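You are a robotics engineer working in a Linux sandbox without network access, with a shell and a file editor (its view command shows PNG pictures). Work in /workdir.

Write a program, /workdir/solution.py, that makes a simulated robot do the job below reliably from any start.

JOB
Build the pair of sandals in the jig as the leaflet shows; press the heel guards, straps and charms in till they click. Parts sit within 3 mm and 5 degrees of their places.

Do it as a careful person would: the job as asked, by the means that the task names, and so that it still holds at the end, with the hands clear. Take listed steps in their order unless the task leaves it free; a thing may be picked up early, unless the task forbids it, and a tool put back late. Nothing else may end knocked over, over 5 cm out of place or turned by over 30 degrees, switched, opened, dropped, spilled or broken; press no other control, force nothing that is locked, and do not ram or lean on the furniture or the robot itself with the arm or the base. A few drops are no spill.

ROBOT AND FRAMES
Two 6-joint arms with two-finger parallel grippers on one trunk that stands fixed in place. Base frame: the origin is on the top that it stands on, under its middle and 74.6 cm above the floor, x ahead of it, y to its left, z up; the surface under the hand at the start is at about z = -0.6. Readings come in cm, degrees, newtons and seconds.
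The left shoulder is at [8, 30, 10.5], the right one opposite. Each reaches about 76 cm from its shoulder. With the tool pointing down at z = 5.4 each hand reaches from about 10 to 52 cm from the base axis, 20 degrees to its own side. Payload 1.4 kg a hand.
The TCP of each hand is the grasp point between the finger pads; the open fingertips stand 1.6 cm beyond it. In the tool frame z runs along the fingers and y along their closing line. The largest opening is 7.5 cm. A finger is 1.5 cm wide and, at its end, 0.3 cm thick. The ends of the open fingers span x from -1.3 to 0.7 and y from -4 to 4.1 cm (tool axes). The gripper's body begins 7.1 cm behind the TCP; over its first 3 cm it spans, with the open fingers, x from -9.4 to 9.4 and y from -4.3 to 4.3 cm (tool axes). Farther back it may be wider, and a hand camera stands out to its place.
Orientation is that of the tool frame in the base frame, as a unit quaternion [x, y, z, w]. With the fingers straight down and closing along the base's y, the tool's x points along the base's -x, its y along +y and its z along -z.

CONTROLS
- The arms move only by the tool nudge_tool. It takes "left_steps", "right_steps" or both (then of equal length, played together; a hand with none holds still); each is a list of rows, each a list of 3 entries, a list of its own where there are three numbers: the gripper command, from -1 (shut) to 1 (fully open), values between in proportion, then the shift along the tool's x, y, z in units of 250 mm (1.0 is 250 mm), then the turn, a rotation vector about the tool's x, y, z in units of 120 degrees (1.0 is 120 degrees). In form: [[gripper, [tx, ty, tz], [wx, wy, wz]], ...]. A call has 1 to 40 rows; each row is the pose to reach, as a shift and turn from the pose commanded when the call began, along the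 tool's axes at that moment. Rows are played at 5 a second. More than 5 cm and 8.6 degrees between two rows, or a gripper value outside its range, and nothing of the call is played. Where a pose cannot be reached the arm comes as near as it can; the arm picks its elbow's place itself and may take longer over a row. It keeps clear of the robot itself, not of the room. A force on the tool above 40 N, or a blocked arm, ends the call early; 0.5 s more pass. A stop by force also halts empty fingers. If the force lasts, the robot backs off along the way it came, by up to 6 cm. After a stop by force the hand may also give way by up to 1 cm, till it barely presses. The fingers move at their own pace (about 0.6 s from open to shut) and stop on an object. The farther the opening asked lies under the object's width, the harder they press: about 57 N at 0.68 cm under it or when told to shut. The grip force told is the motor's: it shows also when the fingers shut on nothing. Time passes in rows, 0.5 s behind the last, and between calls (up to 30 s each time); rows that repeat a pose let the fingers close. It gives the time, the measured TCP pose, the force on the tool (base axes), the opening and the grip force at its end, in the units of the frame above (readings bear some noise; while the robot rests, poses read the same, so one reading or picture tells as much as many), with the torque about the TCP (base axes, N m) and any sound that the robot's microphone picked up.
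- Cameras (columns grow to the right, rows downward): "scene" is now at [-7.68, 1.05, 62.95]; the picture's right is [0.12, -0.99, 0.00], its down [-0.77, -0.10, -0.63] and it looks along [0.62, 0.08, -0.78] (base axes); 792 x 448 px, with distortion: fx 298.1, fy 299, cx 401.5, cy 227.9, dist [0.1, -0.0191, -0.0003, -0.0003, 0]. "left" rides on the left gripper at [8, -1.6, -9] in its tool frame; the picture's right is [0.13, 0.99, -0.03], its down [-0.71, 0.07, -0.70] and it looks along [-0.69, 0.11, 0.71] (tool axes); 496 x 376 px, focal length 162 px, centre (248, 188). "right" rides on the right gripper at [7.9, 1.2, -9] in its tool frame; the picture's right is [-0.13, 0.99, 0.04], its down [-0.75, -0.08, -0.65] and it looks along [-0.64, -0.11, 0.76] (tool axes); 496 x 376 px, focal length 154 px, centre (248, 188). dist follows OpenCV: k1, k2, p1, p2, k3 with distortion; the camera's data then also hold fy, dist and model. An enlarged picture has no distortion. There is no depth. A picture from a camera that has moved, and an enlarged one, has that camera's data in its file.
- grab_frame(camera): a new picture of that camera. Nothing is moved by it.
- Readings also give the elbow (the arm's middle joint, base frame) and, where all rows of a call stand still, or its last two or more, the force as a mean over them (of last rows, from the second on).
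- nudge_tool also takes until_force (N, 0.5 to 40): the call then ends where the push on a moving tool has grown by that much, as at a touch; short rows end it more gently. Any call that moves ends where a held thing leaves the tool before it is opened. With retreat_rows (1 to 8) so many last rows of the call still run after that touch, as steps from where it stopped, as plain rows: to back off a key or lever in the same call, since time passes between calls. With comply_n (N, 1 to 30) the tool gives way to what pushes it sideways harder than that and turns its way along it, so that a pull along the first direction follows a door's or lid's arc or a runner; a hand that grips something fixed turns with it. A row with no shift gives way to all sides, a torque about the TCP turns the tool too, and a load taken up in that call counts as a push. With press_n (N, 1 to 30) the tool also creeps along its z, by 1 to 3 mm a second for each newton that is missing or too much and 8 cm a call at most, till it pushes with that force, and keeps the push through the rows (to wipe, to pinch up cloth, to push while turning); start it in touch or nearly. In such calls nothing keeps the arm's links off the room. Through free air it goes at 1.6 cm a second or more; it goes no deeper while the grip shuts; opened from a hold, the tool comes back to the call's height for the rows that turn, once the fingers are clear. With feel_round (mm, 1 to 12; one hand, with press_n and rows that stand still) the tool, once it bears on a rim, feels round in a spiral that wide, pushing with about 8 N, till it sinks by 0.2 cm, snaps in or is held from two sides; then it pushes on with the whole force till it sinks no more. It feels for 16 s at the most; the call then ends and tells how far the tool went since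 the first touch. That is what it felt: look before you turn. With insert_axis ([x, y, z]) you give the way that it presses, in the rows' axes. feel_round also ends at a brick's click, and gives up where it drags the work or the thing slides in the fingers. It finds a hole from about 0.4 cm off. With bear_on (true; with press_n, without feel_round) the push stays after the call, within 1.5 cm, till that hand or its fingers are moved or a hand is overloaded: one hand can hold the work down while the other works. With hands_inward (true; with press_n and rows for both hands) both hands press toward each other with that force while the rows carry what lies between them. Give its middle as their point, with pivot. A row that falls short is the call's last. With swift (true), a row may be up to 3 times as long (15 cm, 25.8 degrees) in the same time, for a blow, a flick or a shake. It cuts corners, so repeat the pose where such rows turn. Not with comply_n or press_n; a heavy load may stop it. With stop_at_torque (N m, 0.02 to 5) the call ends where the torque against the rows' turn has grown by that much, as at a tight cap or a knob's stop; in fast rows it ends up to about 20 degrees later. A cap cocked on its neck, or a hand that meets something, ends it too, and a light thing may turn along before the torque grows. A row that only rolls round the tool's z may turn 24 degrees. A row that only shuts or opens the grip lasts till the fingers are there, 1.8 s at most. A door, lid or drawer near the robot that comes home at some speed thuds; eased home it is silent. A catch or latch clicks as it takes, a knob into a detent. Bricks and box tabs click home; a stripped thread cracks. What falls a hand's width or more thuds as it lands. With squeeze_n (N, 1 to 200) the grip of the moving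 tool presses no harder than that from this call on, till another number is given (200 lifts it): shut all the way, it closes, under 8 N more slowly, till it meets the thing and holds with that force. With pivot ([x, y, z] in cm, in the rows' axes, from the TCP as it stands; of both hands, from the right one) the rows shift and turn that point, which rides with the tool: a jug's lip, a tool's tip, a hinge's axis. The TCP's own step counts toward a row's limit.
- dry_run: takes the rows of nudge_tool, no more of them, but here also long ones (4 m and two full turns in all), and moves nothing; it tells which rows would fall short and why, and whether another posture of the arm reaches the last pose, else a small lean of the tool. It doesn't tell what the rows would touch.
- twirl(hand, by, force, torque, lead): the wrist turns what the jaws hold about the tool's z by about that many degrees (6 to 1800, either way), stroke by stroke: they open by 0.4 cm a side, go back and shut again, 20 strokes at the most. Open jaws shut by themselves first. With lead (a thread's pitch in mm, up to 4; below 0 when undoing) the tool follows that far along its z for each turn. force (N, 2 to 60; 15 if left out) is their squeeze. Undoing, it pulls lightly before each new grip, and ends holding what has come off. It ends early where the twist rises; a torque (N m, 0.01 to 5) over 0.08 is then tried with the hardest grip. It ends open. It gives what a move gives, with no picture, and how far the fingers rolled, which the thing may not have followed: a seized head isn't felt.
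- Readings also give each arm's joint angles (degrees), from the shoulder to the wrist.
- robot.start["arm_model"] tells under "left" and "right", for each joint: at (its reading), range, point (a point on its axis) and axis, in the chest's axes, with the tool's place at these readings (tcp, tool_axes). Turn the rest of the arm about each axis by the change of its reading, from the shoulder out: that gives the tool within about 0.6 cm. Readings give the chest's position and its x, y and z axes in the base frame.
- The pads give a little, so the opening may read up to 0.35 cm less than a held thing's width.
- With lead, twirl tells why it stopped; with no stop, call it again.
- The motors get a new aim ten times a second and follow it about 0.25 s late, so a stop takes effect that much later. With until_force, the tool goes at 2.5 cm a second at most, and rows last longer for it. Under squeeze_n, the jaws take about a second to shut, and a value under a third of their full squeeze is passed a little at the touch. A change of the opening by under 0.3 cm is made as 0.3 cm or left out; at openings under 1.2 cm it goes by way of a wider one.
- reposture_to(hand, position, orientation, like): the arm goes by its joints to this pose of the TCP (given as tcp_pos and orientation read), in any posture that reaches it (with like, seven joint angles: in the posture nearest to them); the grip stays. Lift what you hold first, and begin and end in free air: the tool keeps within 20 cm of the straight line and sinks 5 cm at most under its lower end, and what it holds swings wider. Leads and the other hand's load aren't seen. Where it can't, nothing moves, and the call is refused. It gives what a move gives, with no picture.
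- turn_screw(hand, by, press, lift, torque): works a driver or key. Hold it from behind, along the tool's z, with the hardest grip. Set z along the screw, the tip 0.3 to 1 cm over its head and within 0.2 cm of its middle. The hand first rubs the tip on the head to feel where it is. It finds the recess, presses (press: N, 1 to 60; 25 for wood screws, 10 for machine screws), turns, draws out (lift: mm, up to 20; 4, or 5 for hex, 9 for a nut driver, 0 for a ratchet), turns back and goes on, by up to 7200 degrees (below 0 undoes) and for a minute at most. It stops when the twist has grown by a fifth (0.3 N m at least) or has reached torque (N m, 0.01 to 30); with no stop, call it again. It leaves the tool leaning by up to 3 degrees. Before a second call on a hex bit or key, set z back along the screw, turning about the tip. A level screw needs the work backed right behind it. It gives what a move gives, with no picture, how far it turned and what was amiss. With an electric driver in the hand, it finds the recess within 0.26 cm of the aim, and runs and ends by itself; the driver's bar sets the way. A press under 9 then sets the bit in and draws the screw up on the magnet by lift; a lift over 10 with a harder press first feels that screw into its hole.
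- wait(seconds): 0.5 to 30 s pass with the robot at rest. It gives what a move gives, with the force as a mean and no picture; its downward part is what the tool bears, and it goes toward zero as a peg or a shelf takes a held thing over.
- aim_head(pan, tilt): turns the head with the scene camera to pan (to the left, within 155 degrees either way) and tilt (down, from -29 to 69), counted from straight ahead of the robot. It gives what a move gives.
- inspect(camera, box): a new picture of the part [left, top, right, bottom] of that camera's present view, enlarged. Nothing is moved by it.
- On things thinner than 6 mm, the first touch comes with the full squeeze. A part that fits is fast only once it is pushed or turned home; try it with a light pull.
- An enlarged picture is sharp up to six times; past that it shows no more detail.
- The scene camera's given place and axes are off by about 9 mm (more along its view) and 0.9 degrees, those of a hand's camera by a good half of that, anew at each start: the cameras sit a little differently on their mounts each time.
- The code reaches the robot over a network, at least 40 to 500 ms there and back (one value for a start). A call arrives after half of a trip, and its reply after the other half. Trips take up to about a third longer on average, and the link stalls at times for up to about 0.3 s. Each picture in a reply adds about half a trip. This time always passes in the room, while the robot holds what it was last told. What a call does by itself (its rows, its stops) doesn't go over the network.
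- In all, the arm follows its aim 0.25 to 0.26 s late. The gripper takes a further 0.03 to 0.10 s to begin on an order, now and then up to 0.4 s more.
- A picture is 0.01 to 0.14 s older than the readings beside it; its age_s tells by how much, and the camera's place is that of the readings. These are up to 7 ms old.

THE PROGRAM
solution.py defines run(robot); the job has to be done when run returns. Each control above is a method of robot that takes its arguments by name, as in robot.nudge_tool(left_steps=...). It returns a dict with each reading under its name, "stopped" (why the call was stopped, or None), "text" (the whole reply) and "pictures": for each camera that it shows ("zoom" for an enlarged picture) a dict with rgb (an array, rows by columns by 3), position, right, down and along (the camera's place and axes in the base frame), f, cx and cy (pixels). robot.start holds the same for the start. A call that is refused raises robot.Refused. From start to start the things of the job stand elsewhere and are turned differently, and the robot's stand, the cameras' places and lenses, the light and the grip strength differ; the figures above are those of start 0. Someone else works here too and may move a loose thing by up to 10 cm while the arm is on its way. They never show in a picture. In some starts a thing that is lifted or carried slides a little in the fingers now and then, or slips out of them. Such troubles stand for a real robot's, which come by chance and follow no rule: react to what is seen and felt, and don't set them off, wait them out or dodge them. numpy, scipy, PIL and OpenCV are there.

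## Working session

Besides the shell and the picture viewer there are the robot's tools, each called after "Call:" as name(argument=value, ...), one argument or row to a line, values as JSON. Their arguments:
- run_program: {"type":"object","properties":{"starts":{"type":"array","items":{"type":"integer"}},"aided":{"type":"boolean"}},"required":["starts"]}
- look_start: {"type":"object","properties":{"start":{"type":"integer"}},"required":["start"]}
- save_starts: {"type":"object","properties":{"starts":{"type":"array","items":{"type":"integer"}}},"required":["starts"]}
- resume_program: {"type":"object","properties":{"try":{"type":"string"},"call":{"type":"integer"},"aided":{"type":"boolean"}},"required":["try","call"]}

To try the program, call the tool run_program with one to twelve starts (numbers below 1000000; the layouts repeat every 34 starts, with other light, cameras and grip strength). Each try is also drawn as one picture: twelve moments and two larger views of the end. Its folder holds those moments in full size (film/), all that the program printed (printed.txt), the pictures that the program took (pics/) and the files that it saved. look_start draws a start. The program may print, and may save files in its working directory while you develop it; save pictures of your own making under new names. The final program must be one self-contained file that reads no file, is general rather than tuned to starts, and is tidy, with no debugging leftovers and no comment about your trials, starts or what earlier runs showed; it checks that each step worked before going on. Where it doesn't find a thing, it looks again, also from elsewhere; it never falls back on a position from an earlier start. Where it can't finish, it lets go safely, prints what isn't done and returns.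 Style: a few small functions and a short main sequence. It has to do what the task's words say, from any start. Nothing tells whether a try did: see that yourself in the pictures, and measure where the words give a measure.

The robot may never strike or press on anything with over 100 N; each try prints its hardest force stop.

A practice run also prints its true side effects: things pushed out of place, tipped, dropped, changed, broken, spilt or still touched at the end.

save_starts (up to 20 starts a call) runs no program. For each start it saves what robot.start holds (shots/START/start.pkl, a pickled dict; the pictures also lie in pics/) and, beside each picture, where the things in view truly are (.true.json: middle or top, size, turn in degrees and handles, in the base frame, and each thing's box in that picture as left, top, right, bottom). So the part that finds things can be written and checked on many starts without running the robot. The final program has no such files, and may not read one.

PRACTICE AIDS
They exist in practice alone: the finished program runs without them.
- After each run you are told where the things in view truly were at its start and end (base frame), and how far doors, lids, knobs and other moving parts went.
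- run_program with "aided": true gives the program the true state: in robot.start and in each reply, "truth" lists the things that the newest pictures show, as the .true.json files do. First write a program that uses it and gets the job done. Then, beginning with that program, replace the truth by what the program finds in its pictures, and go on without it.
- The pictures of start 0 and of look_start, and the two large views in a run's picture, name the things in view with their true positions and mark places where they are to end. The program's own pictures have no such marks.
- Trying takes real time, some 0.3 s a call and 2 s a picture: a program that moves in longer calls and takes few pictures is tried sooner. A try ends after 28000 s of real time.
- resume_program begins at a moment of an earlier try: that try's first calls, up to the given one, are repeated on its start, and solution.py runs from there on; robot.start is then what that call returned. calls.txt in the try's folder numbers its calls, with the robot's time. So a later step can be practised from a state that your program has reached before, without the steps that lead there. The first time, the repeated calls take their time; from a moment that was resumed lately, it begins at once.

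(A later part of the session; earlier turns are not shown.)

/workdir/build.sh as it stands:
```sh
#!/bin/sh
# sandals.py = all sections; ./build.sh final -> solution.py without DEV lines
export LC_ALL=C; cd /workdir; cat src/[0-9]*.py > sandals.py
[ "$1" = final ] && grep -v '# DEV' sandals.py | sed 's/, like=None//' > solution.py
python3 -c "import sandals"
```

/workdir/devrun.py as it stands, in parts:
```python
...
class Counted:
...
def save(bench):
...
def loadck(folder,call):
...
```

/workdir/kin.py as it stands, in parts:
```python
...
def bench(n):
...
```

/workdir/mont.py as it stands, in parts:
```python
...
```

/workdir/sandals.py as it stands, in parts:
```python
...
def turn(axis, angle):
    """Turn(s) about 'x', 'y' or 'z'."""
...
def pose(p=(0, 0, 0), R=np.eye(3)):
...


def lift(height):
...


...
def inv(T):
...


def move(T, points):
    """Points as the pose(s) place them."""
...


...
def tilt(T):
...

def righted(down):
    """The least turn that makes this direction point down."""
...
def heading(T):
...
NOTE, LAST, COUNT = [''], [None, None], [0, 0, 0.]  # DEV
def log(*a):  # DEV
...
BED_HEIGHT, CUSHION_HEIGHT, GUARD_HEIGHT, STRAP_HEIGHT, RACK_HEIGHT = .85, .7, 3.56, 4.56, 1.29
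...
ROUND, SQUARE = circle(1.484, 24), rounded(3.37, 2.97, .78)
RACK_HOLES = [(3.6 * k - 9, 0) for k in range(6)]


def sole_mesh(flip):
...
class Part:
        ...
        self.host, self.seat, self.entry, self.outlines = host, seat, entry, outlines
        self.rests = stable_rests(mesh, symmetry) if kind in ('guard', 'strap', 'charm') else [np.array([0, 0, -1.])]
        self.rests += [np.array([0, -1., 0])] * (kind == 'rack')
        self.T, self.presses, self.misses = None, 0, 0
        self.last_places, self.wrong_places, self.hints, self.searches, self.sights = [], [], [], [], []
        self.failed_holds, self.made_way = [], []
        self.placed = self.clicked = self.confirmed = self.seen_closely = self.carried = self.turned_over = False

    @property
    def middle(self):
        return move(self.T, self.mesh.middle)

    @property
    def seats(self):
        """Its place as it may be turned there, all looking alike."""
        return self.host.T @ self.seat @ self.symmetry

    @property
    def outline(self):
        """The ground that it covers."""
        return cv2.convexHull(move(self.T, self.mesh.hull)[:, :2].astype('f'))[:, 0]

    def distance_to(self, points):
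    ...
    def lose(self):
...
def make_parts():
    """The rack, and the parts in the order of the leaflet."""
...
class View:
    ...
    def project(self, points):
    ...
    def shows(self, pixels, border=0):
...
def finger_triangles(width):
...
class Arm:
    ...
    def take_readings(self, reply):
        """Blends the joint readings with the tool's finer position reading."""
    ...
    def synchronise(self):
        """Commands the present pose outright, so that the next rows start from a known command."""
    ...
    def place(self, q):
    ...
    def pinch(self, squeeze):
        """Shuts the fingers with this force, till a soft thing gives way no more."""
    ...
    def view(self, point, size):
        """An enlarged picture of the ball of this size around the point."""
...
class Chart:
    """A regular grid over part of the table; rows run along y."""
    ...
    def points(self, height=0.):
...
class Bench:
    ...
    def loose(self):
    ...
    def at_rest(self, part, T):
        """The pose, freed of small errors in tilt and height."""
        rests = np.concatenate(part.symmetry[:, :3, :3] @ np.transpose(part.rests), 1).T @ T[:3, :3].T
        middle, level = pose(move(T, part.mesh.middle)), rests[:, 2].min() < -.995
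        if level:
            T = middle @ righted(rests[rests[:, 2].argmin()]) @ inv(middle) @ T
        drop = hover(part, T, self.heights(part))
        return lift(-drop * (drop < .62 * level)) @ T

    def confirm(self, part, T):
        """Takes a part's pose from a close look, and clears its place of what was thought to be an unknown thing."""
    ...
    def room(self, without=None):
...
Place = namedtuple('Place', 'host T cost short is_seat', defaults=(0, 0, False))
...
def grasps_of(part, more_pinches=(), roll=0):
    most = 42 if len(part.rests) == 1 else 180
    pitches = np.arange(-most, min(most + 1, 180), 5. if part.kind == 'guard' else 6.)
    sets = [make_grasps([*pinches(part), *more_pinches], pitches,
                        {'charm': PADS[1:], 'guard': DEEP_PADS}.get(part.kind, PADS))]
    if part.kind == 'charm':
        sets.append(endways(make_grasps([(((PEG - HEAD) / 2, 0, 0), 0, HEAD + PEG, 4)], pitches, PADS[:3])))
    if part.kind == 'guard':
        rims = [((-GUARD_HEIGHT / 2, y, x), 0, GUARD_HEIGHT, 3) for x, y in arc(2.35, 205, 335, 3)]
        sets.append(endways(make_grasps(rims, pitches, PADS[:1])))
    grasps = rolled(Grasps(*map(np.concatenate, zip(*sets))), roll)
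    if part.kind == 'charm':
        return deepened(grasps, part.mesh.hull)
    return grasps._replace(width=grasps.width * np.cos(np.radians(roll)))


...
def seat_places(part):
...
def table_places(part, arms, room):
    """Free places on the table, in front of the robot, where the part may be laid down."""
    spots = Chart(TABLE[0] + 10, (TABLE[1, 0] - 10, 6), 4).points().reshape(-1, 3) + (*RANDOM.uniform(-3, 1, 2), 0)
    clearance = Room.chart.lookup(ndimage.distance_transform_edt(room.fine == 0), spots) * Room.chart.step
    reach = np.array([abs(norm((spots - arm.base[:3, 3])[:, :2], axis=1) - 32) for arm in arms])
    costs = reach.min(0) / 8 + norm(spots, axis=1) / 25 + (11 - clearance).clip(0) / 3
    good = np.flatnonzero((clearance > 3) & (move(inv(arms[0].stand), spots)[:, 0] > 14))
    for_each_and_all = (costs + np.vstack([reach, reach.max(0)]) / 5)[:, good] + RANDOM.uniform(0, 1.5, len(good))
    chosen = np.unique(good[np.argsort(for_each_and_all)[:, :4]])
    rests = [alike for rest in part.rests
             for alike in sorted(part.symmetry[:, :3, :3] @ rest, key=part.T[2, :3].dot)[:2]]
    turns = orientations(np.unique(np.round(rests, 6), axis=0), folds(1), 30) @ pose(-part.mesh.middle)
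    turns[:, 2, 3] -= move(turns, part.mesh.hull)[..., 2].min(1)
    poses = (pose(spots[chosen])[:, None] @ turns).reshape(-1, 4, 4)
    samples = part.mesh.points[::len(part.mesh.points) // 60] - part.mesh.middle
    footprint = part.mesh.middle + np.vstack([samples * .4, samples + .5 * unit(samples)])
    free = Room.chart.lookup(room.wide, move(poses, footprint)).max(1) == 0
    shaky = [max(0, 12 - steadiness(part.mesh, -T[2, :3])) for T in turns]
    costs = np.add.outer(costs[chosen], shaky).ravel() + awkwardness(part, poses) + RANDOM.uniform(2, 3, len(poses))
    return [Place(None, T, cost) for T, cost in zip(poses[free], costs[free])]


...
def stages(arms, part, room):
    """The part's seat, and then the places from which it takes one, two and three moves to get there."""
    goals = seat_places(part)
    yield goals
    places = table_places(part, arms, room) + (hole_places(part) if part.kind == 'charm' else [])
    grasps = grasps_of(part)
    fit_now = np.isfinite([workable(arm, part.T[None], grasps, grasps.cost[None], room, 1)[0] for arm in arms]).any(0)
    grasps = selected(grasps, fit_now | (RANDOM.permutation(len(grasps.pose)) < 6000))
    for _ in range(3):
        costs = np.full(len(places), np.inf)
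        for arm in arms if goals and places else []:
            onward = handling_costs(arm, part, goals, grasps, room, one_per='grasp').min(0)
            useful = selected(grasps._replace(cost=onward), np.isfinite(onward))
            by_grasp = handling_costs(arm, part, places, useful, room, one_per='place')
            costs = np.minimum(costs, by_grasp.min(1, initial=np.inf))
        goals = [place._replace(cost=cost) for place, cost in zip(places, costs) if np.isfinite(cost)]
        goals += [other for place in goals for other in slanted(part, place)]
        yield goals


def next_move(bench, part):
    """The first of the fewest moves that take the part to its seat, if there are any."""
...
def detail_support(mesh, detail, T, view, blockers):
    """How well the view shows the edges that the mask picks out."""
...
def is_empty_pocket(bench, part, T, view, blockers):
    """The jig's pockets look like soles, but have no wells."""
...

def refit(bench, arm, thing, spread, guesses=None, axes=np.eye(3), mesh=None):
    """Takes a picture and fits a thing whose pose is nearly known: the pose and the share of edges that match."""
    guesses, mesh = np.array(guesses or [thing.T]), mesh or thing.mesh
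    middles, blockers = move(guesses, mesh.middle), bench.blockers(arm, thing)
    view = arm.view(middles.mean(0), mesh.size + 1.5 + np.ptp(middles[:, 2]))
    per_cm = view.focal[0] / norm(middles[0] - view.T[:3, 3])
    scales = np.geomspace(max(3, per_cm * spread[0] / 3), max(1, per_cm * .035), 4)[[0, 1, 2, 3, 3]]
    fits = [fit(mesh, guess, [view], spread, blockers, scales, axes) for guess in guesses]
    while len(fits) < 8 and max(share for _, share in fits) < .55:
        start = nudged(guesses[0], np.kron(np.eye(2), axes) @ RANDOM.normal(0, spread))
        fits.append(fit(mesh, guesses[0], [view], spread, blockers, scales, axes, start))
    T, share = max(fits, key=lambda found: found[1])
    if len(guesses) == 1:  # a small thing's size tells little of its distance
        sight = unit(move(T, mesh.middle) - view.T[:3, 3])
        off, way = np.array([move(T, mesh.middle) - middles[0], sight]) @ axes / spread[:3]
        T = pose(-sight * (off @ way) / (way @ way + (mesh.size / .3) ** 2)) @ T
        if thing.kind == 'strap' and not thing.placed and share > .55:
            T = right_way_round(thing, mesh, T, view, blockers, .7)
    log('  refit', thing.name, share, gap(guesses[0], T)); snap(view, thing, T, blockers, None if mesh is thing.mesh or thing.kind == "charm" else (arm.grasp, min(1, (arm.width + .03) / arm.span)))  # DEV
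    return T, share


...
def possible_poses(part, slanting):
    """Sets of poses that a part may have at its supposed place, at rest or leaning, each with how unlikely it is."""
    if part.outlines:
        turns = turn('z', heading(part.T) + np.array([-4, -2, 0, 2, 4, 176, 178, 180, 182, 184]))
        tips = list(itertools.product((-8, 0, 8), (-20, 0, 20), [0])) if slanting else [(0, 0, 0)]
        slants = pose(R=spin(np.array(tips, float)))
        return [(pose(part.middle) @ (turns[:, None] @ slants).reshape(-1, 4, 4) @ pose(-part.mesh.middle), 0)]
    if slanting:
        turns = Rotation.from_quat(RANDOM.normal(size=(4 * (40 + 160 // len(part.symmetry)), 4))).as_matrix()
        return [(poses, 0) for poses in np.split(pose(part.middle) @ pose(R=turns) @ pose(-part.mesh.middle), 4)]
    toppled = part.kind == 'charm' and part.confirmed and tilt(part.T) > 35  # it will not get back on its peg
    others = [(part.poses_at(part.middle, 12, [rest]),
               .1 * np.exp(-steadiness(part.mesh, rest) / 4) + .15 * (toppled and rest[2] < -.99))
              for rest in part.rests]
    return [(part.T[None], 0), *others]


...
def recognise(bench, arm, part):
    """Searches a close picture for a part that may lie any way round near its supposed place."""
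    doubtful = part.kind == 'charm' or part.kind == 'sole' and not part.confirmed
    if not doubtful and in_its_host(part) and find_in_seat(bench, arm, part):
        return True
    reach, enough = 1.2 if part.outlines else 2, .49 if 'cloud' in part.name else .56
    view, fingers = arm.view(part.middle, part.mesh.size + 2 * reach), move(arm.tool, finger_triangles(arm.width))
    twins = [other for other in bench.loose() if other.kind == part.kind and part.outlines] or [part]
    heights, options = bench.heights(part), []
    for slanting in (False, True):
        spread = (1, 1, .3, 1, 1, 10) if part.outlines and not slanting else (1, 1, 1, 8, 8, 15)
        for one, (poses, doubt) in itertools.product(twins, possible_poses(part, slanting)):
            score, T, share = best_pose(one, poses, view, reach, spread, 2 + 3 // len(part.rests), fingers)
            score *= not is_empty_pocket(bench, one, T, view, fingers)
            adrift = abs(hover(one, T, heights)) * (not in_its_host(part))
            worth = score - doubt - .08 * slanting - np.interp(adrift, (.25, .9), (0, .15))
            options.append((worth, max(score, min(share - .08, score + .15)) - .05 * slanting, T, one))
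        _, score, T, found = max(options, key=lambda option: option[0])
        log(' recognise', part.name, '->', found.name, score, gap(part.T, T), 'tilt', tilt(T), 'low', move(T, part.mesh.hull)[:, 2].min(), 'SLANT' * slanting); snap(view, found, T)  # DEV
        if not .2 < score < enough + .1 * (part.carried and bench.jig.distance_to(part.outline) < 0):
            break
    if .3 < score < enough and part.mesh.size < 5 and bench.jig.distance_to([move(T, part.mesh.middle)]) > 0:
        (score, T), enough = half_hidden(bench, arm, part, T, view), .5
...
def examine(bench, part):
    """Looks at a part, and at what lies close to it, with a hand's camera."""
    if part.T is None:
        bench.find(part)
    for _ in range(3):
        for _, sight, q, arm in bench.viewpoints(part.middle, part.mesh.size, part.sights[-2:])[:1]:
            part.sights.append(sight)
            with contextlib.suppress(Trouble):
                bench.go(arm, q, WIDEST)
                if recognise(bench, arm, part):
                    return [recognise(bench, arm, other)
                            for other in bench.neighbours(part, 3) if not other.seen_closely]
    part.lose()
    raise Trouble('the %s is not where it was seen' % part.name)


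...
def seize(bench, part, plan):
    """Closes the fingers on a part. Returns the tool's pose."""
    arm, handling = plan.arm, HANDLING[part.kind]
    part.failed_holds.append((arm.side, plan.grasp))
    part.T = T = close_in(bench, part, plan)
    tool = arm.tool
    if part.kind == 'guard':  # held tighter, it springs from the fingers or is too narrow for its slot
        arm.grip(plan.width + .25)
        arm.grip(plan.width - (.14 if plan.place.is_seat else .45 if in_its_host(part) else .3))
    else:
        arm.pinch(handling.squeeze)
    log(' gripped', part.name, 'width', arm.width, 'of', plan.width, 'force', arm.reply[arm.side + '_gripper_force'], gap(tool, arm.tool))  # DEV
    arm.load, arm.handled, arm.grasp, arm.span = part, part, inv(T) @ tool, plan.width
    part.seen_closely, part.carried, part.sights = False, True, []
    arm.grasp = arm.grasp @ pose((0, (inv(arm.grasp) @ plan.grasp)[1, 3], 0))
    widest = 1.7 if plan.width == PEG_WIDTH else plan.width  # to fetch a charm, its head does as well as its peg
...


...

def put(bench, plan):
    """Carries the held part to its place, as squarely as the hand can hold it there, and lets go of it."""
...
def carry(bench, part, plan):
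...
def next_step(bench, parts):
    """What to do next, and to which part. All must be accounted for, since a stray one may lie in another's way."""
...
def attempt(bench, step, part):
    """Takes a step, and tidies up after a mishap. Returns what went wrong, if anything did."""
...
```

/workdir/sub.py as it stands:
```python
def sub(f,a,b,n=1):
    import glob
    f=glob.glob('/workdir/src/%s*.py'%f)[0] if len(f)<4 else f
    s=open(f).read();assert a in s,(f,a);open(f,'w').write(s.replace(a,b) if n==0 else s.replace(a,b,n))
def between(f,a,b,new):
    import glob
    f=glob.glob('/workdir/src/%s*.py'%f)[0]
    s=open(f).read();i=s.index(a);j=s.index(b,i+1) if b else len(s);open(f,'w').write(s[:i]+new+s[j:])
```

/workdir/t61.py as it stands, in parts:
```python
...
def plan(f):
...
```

```bash
cd /workdir; export OPENBLAS_NUM_THREADS=1; cat > t120.py <<'E'
import glob,pickle,re,os
from sandals import *
np.set_printoptions(precision=2,suppress=True,linewidth=200)
P={p.name:p for p in make_parts()[1]}
def load(f):
    s=pickle.load(open(f,'rb'));v=s['view'];v.rgb=cv2.imdecode(v.rgb,1);return s,v
def contrast(T,view):
    px=view.project(move(T,Chart((-.7,-6.3),(.7,-4.1),.1).points(BED_HEIGHT))).astype('f')
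    lev=cv2.remap(view.rgb,px,None,cv2.INTER_LINEAR).mean(-1)
    a,b=np.percentile(lev,(8,70))
    return a/(b+1e-3),view.shows(px).mean()
out=[]
for d in sorted(glob.glob('runs/06*_start*')+glob.glob('runs/05[6-9]_start*')):
    if not os.path.exists(d+'/log.txt'):continue
    seen={}
    for l in open(d+'/log.txt'):
        m=re.match(r'(\d+) \S+\s+recognise \w+ footbed -> (\w+ footbed) (\S+)',l)
        if m:seen[int(m[1])]=float(m[3])
    for c,sc in seen.items():
        f=d+'/snaps/%04d.pkl'%c
        if sc>.56 and os.path.exists(f):
            s,v=load(f);p=P[s['name']]
            letter=(abs(p.mesh.points-(0,-5.2,BED_HEIGHT))<(.6,1.2,.1)).all(1)
            fg=move(s['tool'],finger_triangles(s['width']))
            out.append((d[5:],c,sc,detail_support(p.mesh,letter,s['T'],v,fg),*contrast(s['T'],v)))
A=[o for o in out if o[0]!='067_start598' or o[1]<410];B=[o for o in out if o not in A]
print(len(A),np.percentile([o[2:] for o in A],[0,1,5,50,95,99,100],axis=0))
for o in sorted(A,key=lambda o:o[3])[:8]:print(o[0],o[1],np.array(o[2:]))
for o in sorted(A,key=lambda o:-o[4])[:8]:print(o[0],o[1],np.array(o[2:]))
for o in B[:22]:print(o[1],np.array(o[2:]))
E
python3 t120.py 2>&1 | grep -v Warn
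```

```text
392 [[ 0.57 -3.53  0.    0.  ]
 [ 0.6  -2.48  0.    0.  ]
 [ 0.65  0.    0.    0.05]
 [ 0.83  4.18  0.43  1.  ]
 [ 0.91  5.49  0.5   1.  ]
 [ 0.93  5.65  0.92  1.  ]
 [ 0.99  5.99  0.93  1.  ]]
062_start482 707 [ 0.66 -3.53  0.9   1.  ]
062_start482 559 [ 0.67 -3.42  0.93  1.  ]
062_start482 872 [ 0.65 -2.57  0.88  1.  ]
062_start482 854 [ 0.63 -2.54  0.89  1.  ]
062_start482 483 [ 0.6  -2.48  0.93  1.  ]
062_start482 471 [ 0.61 -2.37  0.92  1.  ]
062_start482 495 [ 0.61 -2.36  0.93  1.  ]
062_start482 456 [ 0.57 -2.3   0.92  1.  ]
062_start482 495 [ 0.61 -2.36  0.93  1.  ]
062_start482 559 [ 0.67 -3.42  0.93  1.  ]
062_start482 483 [ 0.6  -2.48  0.93  1.  ]
062_start482 521 [ 0.6  -1.99  0.92  1.  ]
062_start482 528 [ 0.59 -2.1   0.92  1.  ]
062_start482 471 [ 0.61 -2.37  0.92  1.  ]
062_start482 456 [ 0.57 -2.3   0.92  1.  ]
062_start482 707 [ 0.66 -3.53  0.9   1.  ]
422 [ 0.69 -3.39  0.9   1.  ]
426 [0.58 4.7  0.36 1.  ]
429 [ 0.72 -2.43  0.9   1.  ]
615 [0.7  4.97 0.38 1.  ]
618 [ 0.59 -2.26  0.95  1.  ]
620 [ 0.71 -2.73  0.96  1.  ]
623 [0.6  4.71 0.37 1.  ]
627 [ 0.68 -3.77  0.97  1.  ]
634 [0.68 4.1  0.44 1.  ]
638 [ 0.6  -2.73  0.93  1.  ]
641 [0.58 4.71 0.37 1.  ]
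835 [ 0.66 -3.24  0.94  1.  ]
839 [0.71 4.2  0.45 1.  ]
843 [ 0.67 -3.13  0.86  1.  ]
953 [0.59 4.62 0.36 1.  ]
958 [ 0.6  -3.15  0.9   1.  ]
962 [0.7  4.19 0.45 1.  ]
1154 [ 0.63 -3.24  0.88  1.  ]
1157 [0.6  4.68 0.36 1.  ]
1162 [ 0.62 -3.2   0.93  1.  ]
1273 [0.7  4.24 0.44 1.  ]
1277 [ 0.67 -1.97  0.87  1.  ]
```

```bash
cd /workdir; export OPENBLAS_NUM_THREADS=1; H=220 python3 snaps.py 4 062_start482 456 495 559 707; ./R 062 | grep "^482" | cut -c1-300; for d in runs/0[456]*_start*; do f=$d/log.txt; [ -f $f ] && grep -H "TROUBLE.* sole.*held thing left" $f | cut -c1-60; done
```

```text
482 1323 O|rhea a|ysta a|bbal a|gdia a|||||rrou D<moved@342>D.m||lfoo aD.<gone@450>l|lsol m|lfoo D<moved@476>D<moved@488>D<drop@506>l<gone@515>lD<drop@541><gone@553>ll<gone@563>l34<unseen@699>ll<gone@711>l34<unseen@846>ll|ostr <gone@862>l|lfoo D<sit@884><gone@896>l36<unseen@1036>l36<unseen@1178>l36<
runs/047_start79/log.txt:133 290s TROUBLE left sole stopped 
runs/057_start276/log.txt:287 669s TROUBLE left sole stopped
runs/057_start281/log.txt:200 452s TROUBLE left sole stopped
runs/067_start583/log.txt:408 936s TROUBLE right sole stoppe
```

View /workdir/v/a.png

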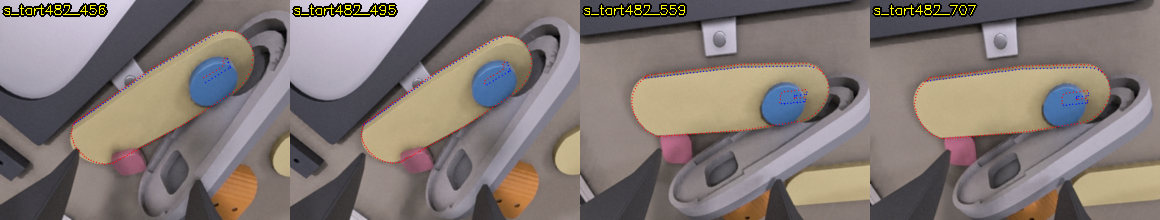

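```bash
cd /workdir; cat t117.py; grep -n "'charm': Handling" src_0*/8_*.py | sed 's/:.*charm/ /' | tr '\n' ' '
```

```text
"""outcomes of charm pinches"""
import glob,sys,re,collections
rows=[]
for r in sorted(glob.glob('runs/05[6-9]*')+glob.glob('runs/06[02-9]*')):
    cur=None
    for l in open(r+'/log.txt'):
        w=l.split()
        if len(w)<4:continue
        if w[2] in('aside','direct') and 'charm' in l:
            m=re.search(r'tilt (\S+) (\S+) tool (\S+) (\S+) pad \[(.*?)\] w (\S+) (\S+)',l)
            cur=dict(run=r[5:8]+'_'+r[-3:],call=w[0],name=w[4],tilt=float(m[1]),tool=float(m[3]),pad=m[5],w=float(m[6]),op=float(m[7]),res='-',got=None);rows.append(cur)
        elif w[2] in('aside','direct','=='):cur=None
        elif cur and w[2]=='gripped' and cur['got'] is None:cur['got']=float(w[7]);cur['res']='ok'
        elif cur and w[2]=='TROUBLE':cur['res']=' '.join(w[6:]).replace(' charm','')[-28:];cur=None
if __name__=='__main__':
    for c in rows:
        if c['w']==.48 and c['got'] is not None:print(*c.values())
    by=collections.defaultdict(collections.Counter)
    for c in rows:
        if c['got'] is not None:
            kind='peg' if c['w']==.48 else 'end' if c['w']==1.4 else 'side'
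            by[kind,c['name'] if kind!='peg' else '','up' if c['tilt']<10 else 'lean' if c['tilt']<70 else 'side' if c['tilt']<135 else 'down'][c['res']=='ok']+=1
    for k in sorted(by):print(*k,'ok',by[k][True],'bad',by[k][False])
src_048/8_grasps.py ': Handling(200, 34, 2.2, 0)} src_049/8_grasps.py ': Handling(200, 34, 2.2, 0)} src_050/8_grasps.py ': Handling(200, 34, 2.2, 0)} src_052/8_grasps.py ': Handling(200, 34, 2.2, 0)} src_053/8_grasps.py ': Handling(200, 34, 2.2, 0)} src_056/8_grasps.py ': Handling(200, 34, 2.2, 0)} src_058/8_grasps.py ': Handling(200, 34, 2.2, 0)} src_059/8_grasps.py ': Handling(200, 34, 2.2, 0)} src_060/8_grasps.py ': Handling(200, 34, 2.2, 0)} src_060b/8_grasps.py ': Handling(200, 34, 2.2, 0)} src_061/8_grasps.py ': Handling(200, 34, 2.2, 0)} src_062/8_grasps.py ': Handling(200, 34, 2.2, 0)} src_063/8_grasps.py ': Handling(200, 34, 2.2, 0)} src_064/8_grasps.py ': Handling(200, 34, 2.2, 0)} src_066/8_grasps.py ': Handling(200, 34, 2.2, 0)} 
```

```bash
cd /workdir; export OPENBLAS_NUM_THREADS=1; sed -i "s/glob.glob('runs\/06\[02-9\]\*')/glob.glob('runs\/06[02-47-9]*')+glob.glob('runs\/07*')/; s/    cur=None$/    cur=None\n    if not __import__('os').path.exists(r+'\/log.txt'):continue/" t117.py; cat > t121.py <<'E'
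from t117 import *
import numpy as np
G=[c for c in rows if c['got'] is not None];print(len(G),collections.Counter(re.sub('(yellow|blue|white|green|red|purple) \w+','',c['res'])[-14:] for c in G).most_common(9))
for c in G:
    if 'missed' in c['res'] or c['got']<.3:
        L=[l for l in open('runs/%s_start%s/log.txt'%(c['run'][:3],c['run'][4:])) if l.split()[0].isdigit() and int(c['call'])<int(l.split()[0])<int(c['call'])+22]
        print(*list(c.values())[:8],c['got'],'LOST' if any('not where' in l for l in L) else '')
E
python3 t121.py 2>&1 | grep -v Warn
```

```text
  G=[c for c in rows if c['got'] is not None];print(len(G),collections.Counter(re.sub('(yellow|blue|white|green|red|purple) \w+','',c['res'])[-14:] for c in G).most_common(9))
1205 [('ok', 1135), ('rs missed the ', 40), (' now the measu', 12), ('d as it should', 7), ('ot in its seat', 3), ('re it was seen', 2), ('arm fell short', 1), ('the right sole', 1), ('left its place', 1)]
056_249 245 star 90.0 36.96 0.63 1.48 1.65 2.75 0.0 
056_261 810 cloud 88.98 35.04 0.16 1.4  1.48 2.58 0.0 
056_268 922 cloud 90.0 42.0 0.15 1.47 1.8 2.9 0.0 
057_273 244 cloud 90.0 0.0 0.19 1.23 1.8 2.9 0.0 
057_304 191 star 0.0 44.71 0.4  1.47 1.65 2.75 0.0 
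058_307 137 cloud 90.0 0.0 0.52 1.28 1.8 2.4 0.0 
058_307 154 cloud 90.0 0.0 0.65 1.28 1.8 2.4 0.0 
058_307 175 cloud 90.0 12.0 0.5  1.26 1.8 2.4 0.0 
058_307 199 cloud 90.0 0.0 0.28 1.28 1.8 2.9 0.0 
058_317 195 star 0.0 33.43 0.23 1.49 1.65 2.25 0.0 
058_322 1246 cloud 89.56 19.64 0.52 1.49 1.76 2.36 0.0 
058_338 213 star 0.0 42.35 0.47 1.46 1.6 2.7 0.0 
060_379 221 flower 0.0 34.09 -0.22  1.43 1.56 2.66 0.0 
062_478 224 star 180.0 42.0 0.97 2.   0.48 1.58 1.52 
062_478 239 star 180.0 42.0 0.97 2.   0.48 1.58 0.0 LOST
062_479 1063 cloud 89.64 28.06 -1.14  1.53 0.48 1.08 0.29 
062_488 822 cloud 87.4 39.44 0.16 1.47 1.8 2.9 0.0 
062_501 126 flower 45.85 27.55 0.52 1.54 1.53 2.13 0.0 
062_505 255 cloud 90.0 11.65 1.25 1.47 0.48 1.08 0.0 
062_505 942 cloud 89.61 35.67 0.16 1.4  1.48 2.58 0.0 LOST
062_506 137 cloud 90.0 19.0 -1.15  1.38 0.48 1.08 0.0 
062_506 168 cloud 90.0 30.4 0.1  1.47 1.31 2.41 0.0 
063_519 157 cloud 90.0 18.0 1.22 1.12 0.48 1.58 0.29 
063_540 156 cloud 90.0 19.0 -1.15  1.38 0.48 1.08 0.0 
063_540 175 cloud 90.0 19.0 -1.15  1.38 0.48 1.08 0.0 
063_540 193 cloud 90.0 19.0 1.25 1.38 0.48 1.08 0.0 
063_540 212 cloud 87.3 37.75 0.08 1.31 1.4 2.5 0.67 
063_540 249 cloud 91.91 38.83 0.08 1.31 1.4 2.5 0.67 
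063_540 278 cloud 90.0 15.57 -1.14  1.21 0.48 1.58 0.0 
063_540 308 cloud 90.0 10.0 -1.15  1.39 0.48 1.58 0.0 
063_540 343 cloud 90.0 10.8 -1.15  1.47 0.48 1.08 0.0 
063_540 430 cloud 180.0 42.07 -0.73  1.97 0.48 1.08 0.0 
063_540 465 cloud 180.0 29.68 -0.57  2.09 0.48 1.08 0.29 
063_543 194 cloud 90.0 26.81 -1.08  1.04 0.48 1.08 0.0 
063_543 238 cloud 90.0 18.0 -1.15  1.29 0.48 1.08 0.0 
063_543 253 cloud 90.0 18.0 -1.15  1.29 0.48 1.08 0.0 
064_573 287 cloud 90.0 24.0 -0.37  1.24 1.8 2.9 0.0 
064_573 335 cloud 84.86 15.76 1.11 1.31 0.48 1.08 0.27 
064_577 196 cloud 90.0 26.81 -0.96  1.1  0.48 1.08 0.0 
064_577 214 cloud 91.17 34.51 0.08 1.33 1.4 2.5 0.68 
067_592 1015 cloud 180.0 54.0 0.31 1.63 1.37 2.47 0.0 
067_592 1378 heart 90.0 31.87 -0.27  1.52 1.5 2.6 0.0 LOST
067_600 796 cloud 89.45 17.41 -1.01  1.36 0.48 1.08 0.0 
067_600 858 cloud 89.45 5.6 -0.42  1.12 1.48 2.58 0.0 
```

```bash
cd /workdir; sed -n '320,345p' runs/066_start583/calls.txt | tr '\n' ';'; for n in 332 336 347; do python3 -c "
import json;d=json.load(open('runs/066_start583/pics/${n}_zoom.json'));print({k:v for k,v in d.items() if k in('position','time_s','age_s')})"; done; sed -n '/def rows/,/^$/p' src/4_arm.py; grep -n "def righted" -A6 src/1_geometry.py; grep -n "def heading" -A3 src/1_geometry.py; grep -h "recognise .* footbed -> " runs/05[6-9]*/log.txt runs/06[0-4]*/log.txt | awk '$4!=$7 && $9>.56' | wc -l
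```

```text
320 730.5 s nudge_tool;321 730.6 s inspect;322 734.3 s nudge_tool;323 736.2 s nudge_tool;324 738.2 s nudge_tool;325 739.8 s nudge_tool;326 745.2 s nudge_tool;327 747.8 s nudge_tool;328 749.4 s nudge_tool;329 751.8 s nudge_tool;330 753.6 s nudge_tool;331 753.8 s inspect;332 754.0 s inspect;333 760.2 s nudge_tool;334 762.4 s nudge_tool;335 762.5 s inspect;336 766.2 s nudge_tool;337 767.8 s nudge_tool;338 769.8 s nudge_tool;339 771.4 s nudge_tool;340 776.9 s nudge_tool;341 779.5 s nudge_tool;342 781.1 s nudge_tool;343 783.5 s nudge_tool;344 785.1 s nudge_tool;345 785.2 s inspect;{'position': [66.91, -20.2, 16.0], 'age_s': 0.023}
{'position': [66.78, -19.89, 13.5], 'age_s': 0.024}
{'position': [58.59, -29.36, 13.21], 'age_s': 0.045}
    def rows(self, commands):
        steps = inv(forward(self.command)) @ forward(commands)
        return {self.side + '_steps': [[self.opening / 3.75 - 1, (s[:3, 3] / 25).tolist(), (w / 120).tolist()]
                                       for s, w in zip(steps, angles(steps))]}

96:def righted(down):
97-    """The least turn that makes this direction point down."""
98-    axis = np.cross(down, (0, 0, -1.)) + (1e-9, 0, 0)
99-    return pose(R=spin(unit(axis) * np.degrees(np.arccos(np.clip(-down[2], -1, 1)))))
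100-
101-
102-def heading(T):
102:def heading(T):
103-    return np.degrees(np.arctan2(T[1, 0] - T[0, 1], T[0, 0] + T[1, 1]))
104-
105-
6
```

```bash
cd /workdir; cat > solution.py <<'E'
from PIL import Image
def run(robot):
    def pic(n):Image.fromarray(robot.inspect(camera='right',box=[130,100,370,300])['pictures']['zoom']['rgb']).save('m%d.png'%n)
    def grip(g,s,z=0):
        r=robot.nudge_tool(right_steps=[[g,[0,0,z],[0,0,0]]]*3,squeeze_n=s);print(g,s,r['time_s'],r['right_grip_width'],r['right_gripper_force'],r['right_tcp_pos'],r['right_orientation'])
    pic(0);grip(-1,4);pic(1);grip(-1,4);pic(2);grip(-1,12);pic(3);grip(-1,25);pic(4);grip(-1,200);pic(5)
E
```

```text
(no output)
```

Call:
resume_program(
  try="066_start583",
  call=295,
)

```text
start 583: the program ran to its end; ended at 657 s after 11 calls; force stops 0; side effects: sandal right flower is still touched; picture: runs/068_start583/film.png
truly, at the start (base frame, cm): left-foot sandal sole middle [16.7, 15.5, 0.9], turned 87.0 degrees; round heel cushion middle [64.6, -34.7, 0.3], turned 146.0 degrees; square toe cushion middle [40.1, 5.8, 0.3], turned -141.0 degrees; left-foot footbed middle [15.1, 1.3, 0.3], turned 70.0 degrees; right-foot sandal sole middle [58.6, -61.6, 0.9], turned 164.0 degrees; round heel cushion middle [69.0, -18.3, 0.3], turned 61.0 degrees; square toe cushion middle [34.6, 11.0, 0.3], turned -9.0 degrees; right-foot footbed middle [23.8, -35.3, 0.3], turned -159.0 degrees; orange heel guard middle [18.9, -19.2, 0.9], turned 96.0 degrees; orange sandal strap middle [31.5, 1.3, 2.2], turned 1.0 degrees; yellow star charm middle [27.1, -37.4, 1.5], turned -27.0 degrees; blue ball charm middle [49.0, 1.5, 0.6], turned 64.0 degrees; white cloud charm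 middle [23.4, -25.4, 0.4], turned 72.0 degrees; teal heel guard middle [23.6, -6.2, 0.9], turned 174.0 degrees; teal sandal strap middle [54.1, -35.0, 2.2], turned -127.0 degrees; purple flower charm middle [67.1, -21.6, 0.6], turned 95.0 degrees
truly, at the end (base frame, cm): left-foot sandal sole middle [16.7, 15.5, 0.9], turned 87.0 degrees; square toe cushion middle [40.1, 5.8, 0.3], turned -141.0 degrees; left-foot footbed middle [15.1, 1.3, 0.3], turned 70.0 degrees; right-foot sandal sole middle [58.6, -61.6, 0.9], turned 164.0 degrees; round heel cushion middle [69.0, -18.3, 0.3], turned 61.0 degrees; square toe cushion middle [34.6, 11.0, 0.3], turned -9.0 degrees; right-foot footbed middle [23.8, -35.3, 0.3], turned -159.0 degrees; orange heel guard middle [18.9, -19.2, 0.9], turned 96.0 degrees; orange sandal strap middle [31.5, 1.3, 2.2], turned 1.0 degrees; blue ball charm middle [37.2, 22.1, 0.6], turned 134.0 degrees; white cloud charm middle [23.4, -25.4, 0.4], turned 72.0 degrees; teal heel guard middle [23.6, -6.2, 0.9], turned 174.0 degrees; teal sandal strap middle [54.0, -35.1, 2.2], turned -129.0 degrees; purple flower charm middle [67.4, -21.2, 0.6], turned 68.0 degrees; red heart charm middle [21.1, -56.2, 0.5], turned -80.0 degrees; green diamond charm middle [33.2, -52.2, 0.5], turned 117.0 degrees
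-1 4 650.9 0.75 6.7 [67.0, -22.02, 2.14] [0.769, 0.574, 0.281, -0.026]
-1 4 652.4 0.75 6.5 [67.0, -22.02, 2.14] [0.769, 0.574, 0.281, -0.026]
-1 12 653.9 0.75 9.8 [67.0, -22.05, 2.14] [0.769, 0.574, 0.281, -0.026]
-1 25 655.3 0.7 24.9 [67.0, -22.0, 2.14] [0.769, 0.574, 0.281, -0.026]
-1 200 656.8 0.68 52.3 [67.0, -22.03, 2.13] [0.769, 0.574, 0.281, -0.026]
```

```bash
cd /workdir; cp solution_066.py solution.py; python3 mont.py 6 220 1 runs/068_start583/m?.png; diff -rq src src_066
```

```text
(no output)
```

View /workdir/v/a.png

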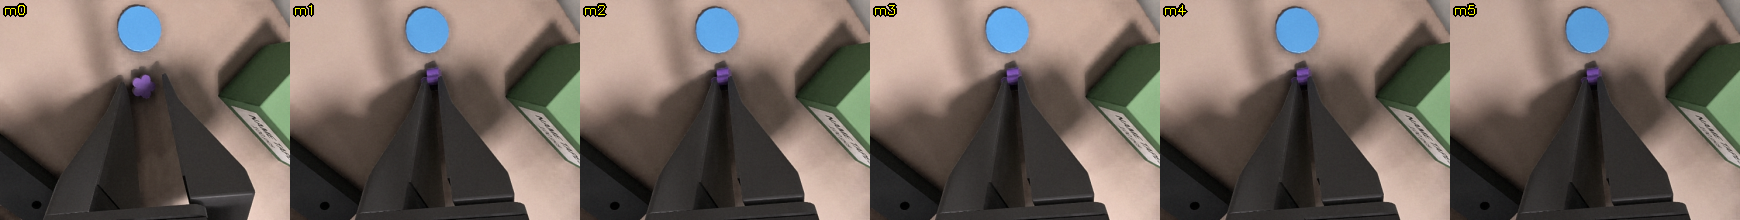

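```bash
cd /workdir; export OPENBLAS_NUM_THREADS=1; cat > ed.py <<'E'
from sub import *
sub('9_','''    else:
        arm.pinch(handling.squeeze)
''','''    else:
        if part.kind == 'charm' and not plan.place.is_seat:  # an awkward hold, shut at once, could flick it away
            arm.grip(0, 4)
        arm.pinch(handling.squeeze)
''')
sub('2_','''RACK_HOLES = [(3.6 * k - 9, 0) for k in range(6)]
''','''RACK_HOLES = [(3.6 * k - 9, 0) for k in range(6)]
FACE_DOWN = lift(BED_HEIGHT) @ turn('y', 180)
''')
sub('2_','''    @property
    def seats(self):''','''    @property
    def facing(self):
        """The half turn by which a footbed has fallen on its face, if it has."""
        return FACE_DOWN if self.kind == 'footbed' and tilt(self.T) > 90 else np.eye(4)

    @property
    def seats(self):''')
sub('7_',"np.transpose(part.rests), 1).T @ T[:3, :3].T","np.transpose(part.rests), 1).T\n        rests = rests @ (T @ part.facing)[:3, :3].T")
sub('8_',"    return grasps._replace(width=grasps.width * np.cos(np.radians(roll)))",
 "    return grasps._replace(pose=part.facing @ grasps.pose, width=grasps.width * np.cos(np.radians(roll)))")
sub('8_',"    most = 42 if len(part.rests) == 1 else 180","    most = 180 if len(part.rests) > 1 else 54 if part.facing is FACE_DOWN else 42")
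sub('8_',"    return [Place(None, T, cost) for T, cost in zip(poses[free], costs[free])]",
 '''    return [Place(None, T @ part.facing, cost) for T, cost in zip(poses[free], costs[free])]


def upended(part, places):
    """Ways to stand an overturned footbed on one end, from which it tips onto one of the places with its face up."""
    ends = part.mesh.hull[:, 1].min(), part.mesh.hull[:, 1].max()
    return [Place(None, place.T @ FACE_DOWN @ pose((0, end, 0)) @ turn('x', -np.sign(end) * slope) @ pose((0, -end, 0)),
                  place.cost + slope) for place, end, slope in itertools.product(places, ends, (68, 74, 80))]''')
sub('8_','''    goals = seat_places(part)
    yield goals
''','''    goals = upended(part, table_places(part, arms, room)) if part.facing is FACE_DOWN else seat_places(part)
    yield goals
''')
sub('8_','''"""The part's seat, and then the places from which it takes one, two and three moves to get there."""''',
 '''"""Where the part has to go, and then the places from which it takes one, two and three moves to get there."""''')
sub('9_',"turns = turn('z', heading(part.T) + np.array(","turns = turn('z', heading(part.T @ part.facing) + np.array(")
sub('9_','''def refit(bench''','''def lacks_letter(part, T, view, blockers):
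    """Each footbed's underside has the outline of the other one's top, but no letter."""
    letter = (abs(part.mesh.points - (0, -5.2, BED_HEIGHT)) < (.6, 1.2, .1)).all(1)
    return part.kind == 'footbed' and detail_support(part.mesh, letter, T, view, blockers) < -1.2


def refit(bench''')
sub('9_','''    twins = [other for other in bench.loose() if other.kind == part.kind and part.outlines] or [part]
''','''    may_be_overturned = part.kind == 'footbed' and part.carried
    twins = [other for other in (bench.parts if may_be_overturned else bench.loose())
             if other.kind == part.kind and part.outlines] or [part]
''')
sub('9_','''            score *= not is_empty_pocket(bench, one, T, view, fingers)
''','''            if may_be_overturned and one is not part and lacks_letter(one, T, view, fingers):
                one, T = part, T @ FACE_DOWN
            score *= one in (part, *bench.loose()) and not is_empty_pocket(bench, one, T, view, fingers)
''')
sub('9_','''    part.T = T
    return arm
''','''    part.T = toppled(part, T) if part.kind == 'footbed' and tilt(T) < 90 else T
    return arm
''')
sub('9_','''def put(bench, plan):''','''def toppled(part, T):
    """Where a flat part comes to lie that is let go in this pose."""
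    foot = pose(min(move(T, part.mesh.hull), key=lambda point: point[2]))
    return foot @ righted(-T[:3, 2]) @ inv(foot) @ T


def put(bench, plan):''')
E
python3 ed.py; ./build.sh; cat > t122.py <<'E'
import sys,pickle,devrun,time
from sandals import *
np.set_printoptions(precision=2,suppress=True,linewidth=200)
b=devrun.loadck('067_start598',404);p=b.parts[6];p.carried=True
T0=pickle.load(open('runs/067_start598/snaps/0422.pkl','rb'))['T']@FACE_DOWN
cases=[T0]+[pl.T@FACE_DOWN for pl in table_places(p,b.arms,b.room(p))[::9][:9]]
for T in cases:
    b.confirm(p,T);out=[]
    for _ in range(4):
        t=time.time();m=next_move(b,p)
        if not m:out.append('none');break
        out.append('%s cost %.0f tilt %.0f tool %.0f>%.0f y %.1f %.0fs'%(m.arm.side,m.cost,tilt(m.place.T),180-tilt(p.T@m.grasp),180-tilt(m.place.T@m.grasp),move(m.grasp,(0,0,1))[1],time.time()-t))
        if tilt(m.place.T)<90:out.append(str(tilt(toppled(p,m.place.T)).round(1))+str(toppled(p,m.place.T)[:3,3]));break
        p.T=m.place.T
    print(T[:3,3],out)
E
python3 t122.py 2>&1 | grep -v Warn
```

```text
[-33.75   7.95   0.67] ['left cost 96 tilt 180 tool 6>6 y 0.6 1s', 'right cost 89 tilt 80 tool 42>58 y 0.5 0s', '0.0[34.15 -3.24  0.  ]']
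[-34.36 -18.98   0.85] ['left cost 95 tilt 180 tool 0>0 y 0.6 1s', 'right cost 89 tilt 80 tool 42>58 y 0.5 0s', '0.0[36.91  1.6   0.  ]']
[ 25.6  -15.02   0.85] ['right cost 90 tilt 80 tool 42>58 y 2.0 0s', '0.0[36.17 -0.18  0.  ]']
[ 29.64 -14.98   0.85] ['right cost 89 tilt 80 tool 42>58 y 0.5 0s', '0.0[ 30.35 -14.46   0.  ]']
[ 29.49 -15.02   0.85] ['right cost 90 tilt 80 tool 42>58 y 0.5 0s', '0.0[37.37 -2.22  0.  ]']
[ 29.6  -10.83   0.85] ['right cost 90 tilt 80 tool 42>58 y 2.0 0s', '0.0[34.96 -3.25  0.  ]']
[33.66 -6.92  0.85] ['right cost 89 tilt 80 tool 42>58 y 0.5 0s', '0.0[32.06 -5.3   0.  ]']
[33.55 -3.03  0.85] ['right cost 90 tilt 80 tool 42>58 y 0.5 0s', '0.0[ 26.93 -13.81   0.  ]']
[33.44 -2.92  0.85] ['right cost 90 tilt 80 tool 42>58 y 0.5 0s', '0.0[38.67 -2.15  0.  ]']
[41.55  5.19  0.85] ['right cost 90 tilt 80 tool 42>58 y 0.5 0s', '0.0[38.46  3.57  0.  ]']
```

```bash
cd /workdir; cat > e3.py <<'E'
import devrun,traceback
from sandals import *
def run(robot):
    robot=devrun.Counted(robot);b=devrun.loadck('067_start598',404);b.robot=robot;COUNT[1]=418
    r=robot.wait(seconds=.5)
    for a in b.arms:
        a.robot=robot;a.handled=None;a.take_readings(r);a.synchronise()
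    p=b.parts[6];p.carried=True;p.lose();b.active=b.arms[0]
    for _ in range(12):
        step,part=next_step(b,b.parts)
        if part is p and p.T is not None and p.confirmed and tilt(p.T)<90:
            attempt(b,examine,p)
            if p.T is not None and tilt(p.T)<90:break
        devrun.save(b);attempt(b,step,part)
    log('FLIPPED',p.T is not None and tilt(p.T));devrun.save(b)
    # more samples: pretend that the face-up one is its twin lying face down
    twin=b.parts[7];meshes=[p.mesh,twin.mesh];up=True
    for n in range(6):
        try:
            if up:p.mesh=meshes[1];p.T=p.T@FACE_DOWN
            for _ in range(3):
                plan=next_move(b,p);carry(b,p,plan)
                if tilt(plan.place.T)<90:break
            p.mesh=meshes[0]
            if up:p.T=p.T@FACE_DOWN
            for _ in range(3):
                if not attempt(b,examine,p):break
            log('SAMPLE',n,'was up',up,'now tilt',tilt(p.T));up=tilt(p.T)<90
        except Exception:log('fail',traceback.format_exc()[-300:]);break
E
printf "import sys\nsys.path.insert(0,'/workdir')\nfrom e3 import run\n" > solution.py
```

```text
(no output)
```

Call:
resume_program(
  try="067_start598",
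  call=418,
)

```text
start 598: the program ran to its end; ended at 1608 s after 388 calls; force stops 0; side effects: none; picture: runs/069_start598/film.png
truly, at the start (base frame, cm): left-foot sandal sole middle [40.9, 61.3, 1.0], turned -171.0 degrees; round heel cushion middle [36.8, -16.4, 0.3], turned -126.0 degrees; square toe cushion middle [15.1, 22.5, 0.3], turned 119.0 degrees; left-foot footbed middle [49.6, 56.7, 0.4], turned 175.0 degrees; right-foot sandal sole middle [18.4, -19.2, 1.0], turned 168.0 degrees; round heel cushion middle [25.8, 42.4, 0.3], turned -131.0 degrees; square toe cushion middle [48.7, -0.3, 0.3], turned -1.0 degrees; right-foot footbed middle [37.0, 0.8, 0.4], turned -102.0 degrees; orange heel guard middle [39.6, 37.8, 1.0], turned 33.0 degrees; orange sandal strap middle [17.3, 8.9, 2.3], turned 168.0 degrees; yellow star charm middle [35.8, 2.1, 1.6], turned -75.0 degrees; blue ball charm middle [50.7, 37.5, 0.7], turned 138.0 degrees; white cloud charm middle [45.4, 38.5, 0.5], turned 71.0 degrees; teal heel guard middle [63.6, 11.8, 1.0], turned -78.0 degrees; teal sandal strap middle [12.9, 46.3, 2.3], turned -174.0 degrees; purple flower charm middle [20.8, 27.8, 0.7], turned 163.0 degrees
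truly, at the end (base frame, cm): left-foot sandal sole middle [37.6, 27.6, 1.4], turned -95.0 degrees; square toe cushion middle [40.8, 27.2, 1.5], turned 84.0 degrees; left-foot footbed middle [28.7, -17.2, 0.4], turned -100.0 degrees; right-foot sandal sole middle [36.7, 17.6, 1.4], turned -95.0 degrees; round heel cushion middle [32.3, 28.1, 1.5], turned -128.0 degrees; square toe cushion middle [39.9, 17.4, 1.5], turned -94.0 degrees; right-foot footbed middle [36.9, 17.7, 2.4], turned -95.0 degrees; orange heel guard middle [30.6, 28.3, 3.0], turned 85.0 degrees; orange sandal strap middle [17.3, 8.9, 2.3], turned 168.0 degrees; yellow star charm middle [19.8, -5.6, 0.7], turned -96.0 degrees; blue ball charm middle [27.0, 55.0, 0.7], turned 156.0 degrees; white cloud charm middle [45.4, 38.5, 0.5], turned 71.0 degrees; teal heel guard middle [17.5, 61.8, 1.8], turned -125.0 degrees; purple flower charm middle [20.8, 27.8, 0.7], turned 163.0 degrees; red heart charm middle [41.0, 48.7, 0.7], turned -72.0 degrees; green diamond charm middle [32.1, 50.0, 0.6], turned 160.0 degrees
```

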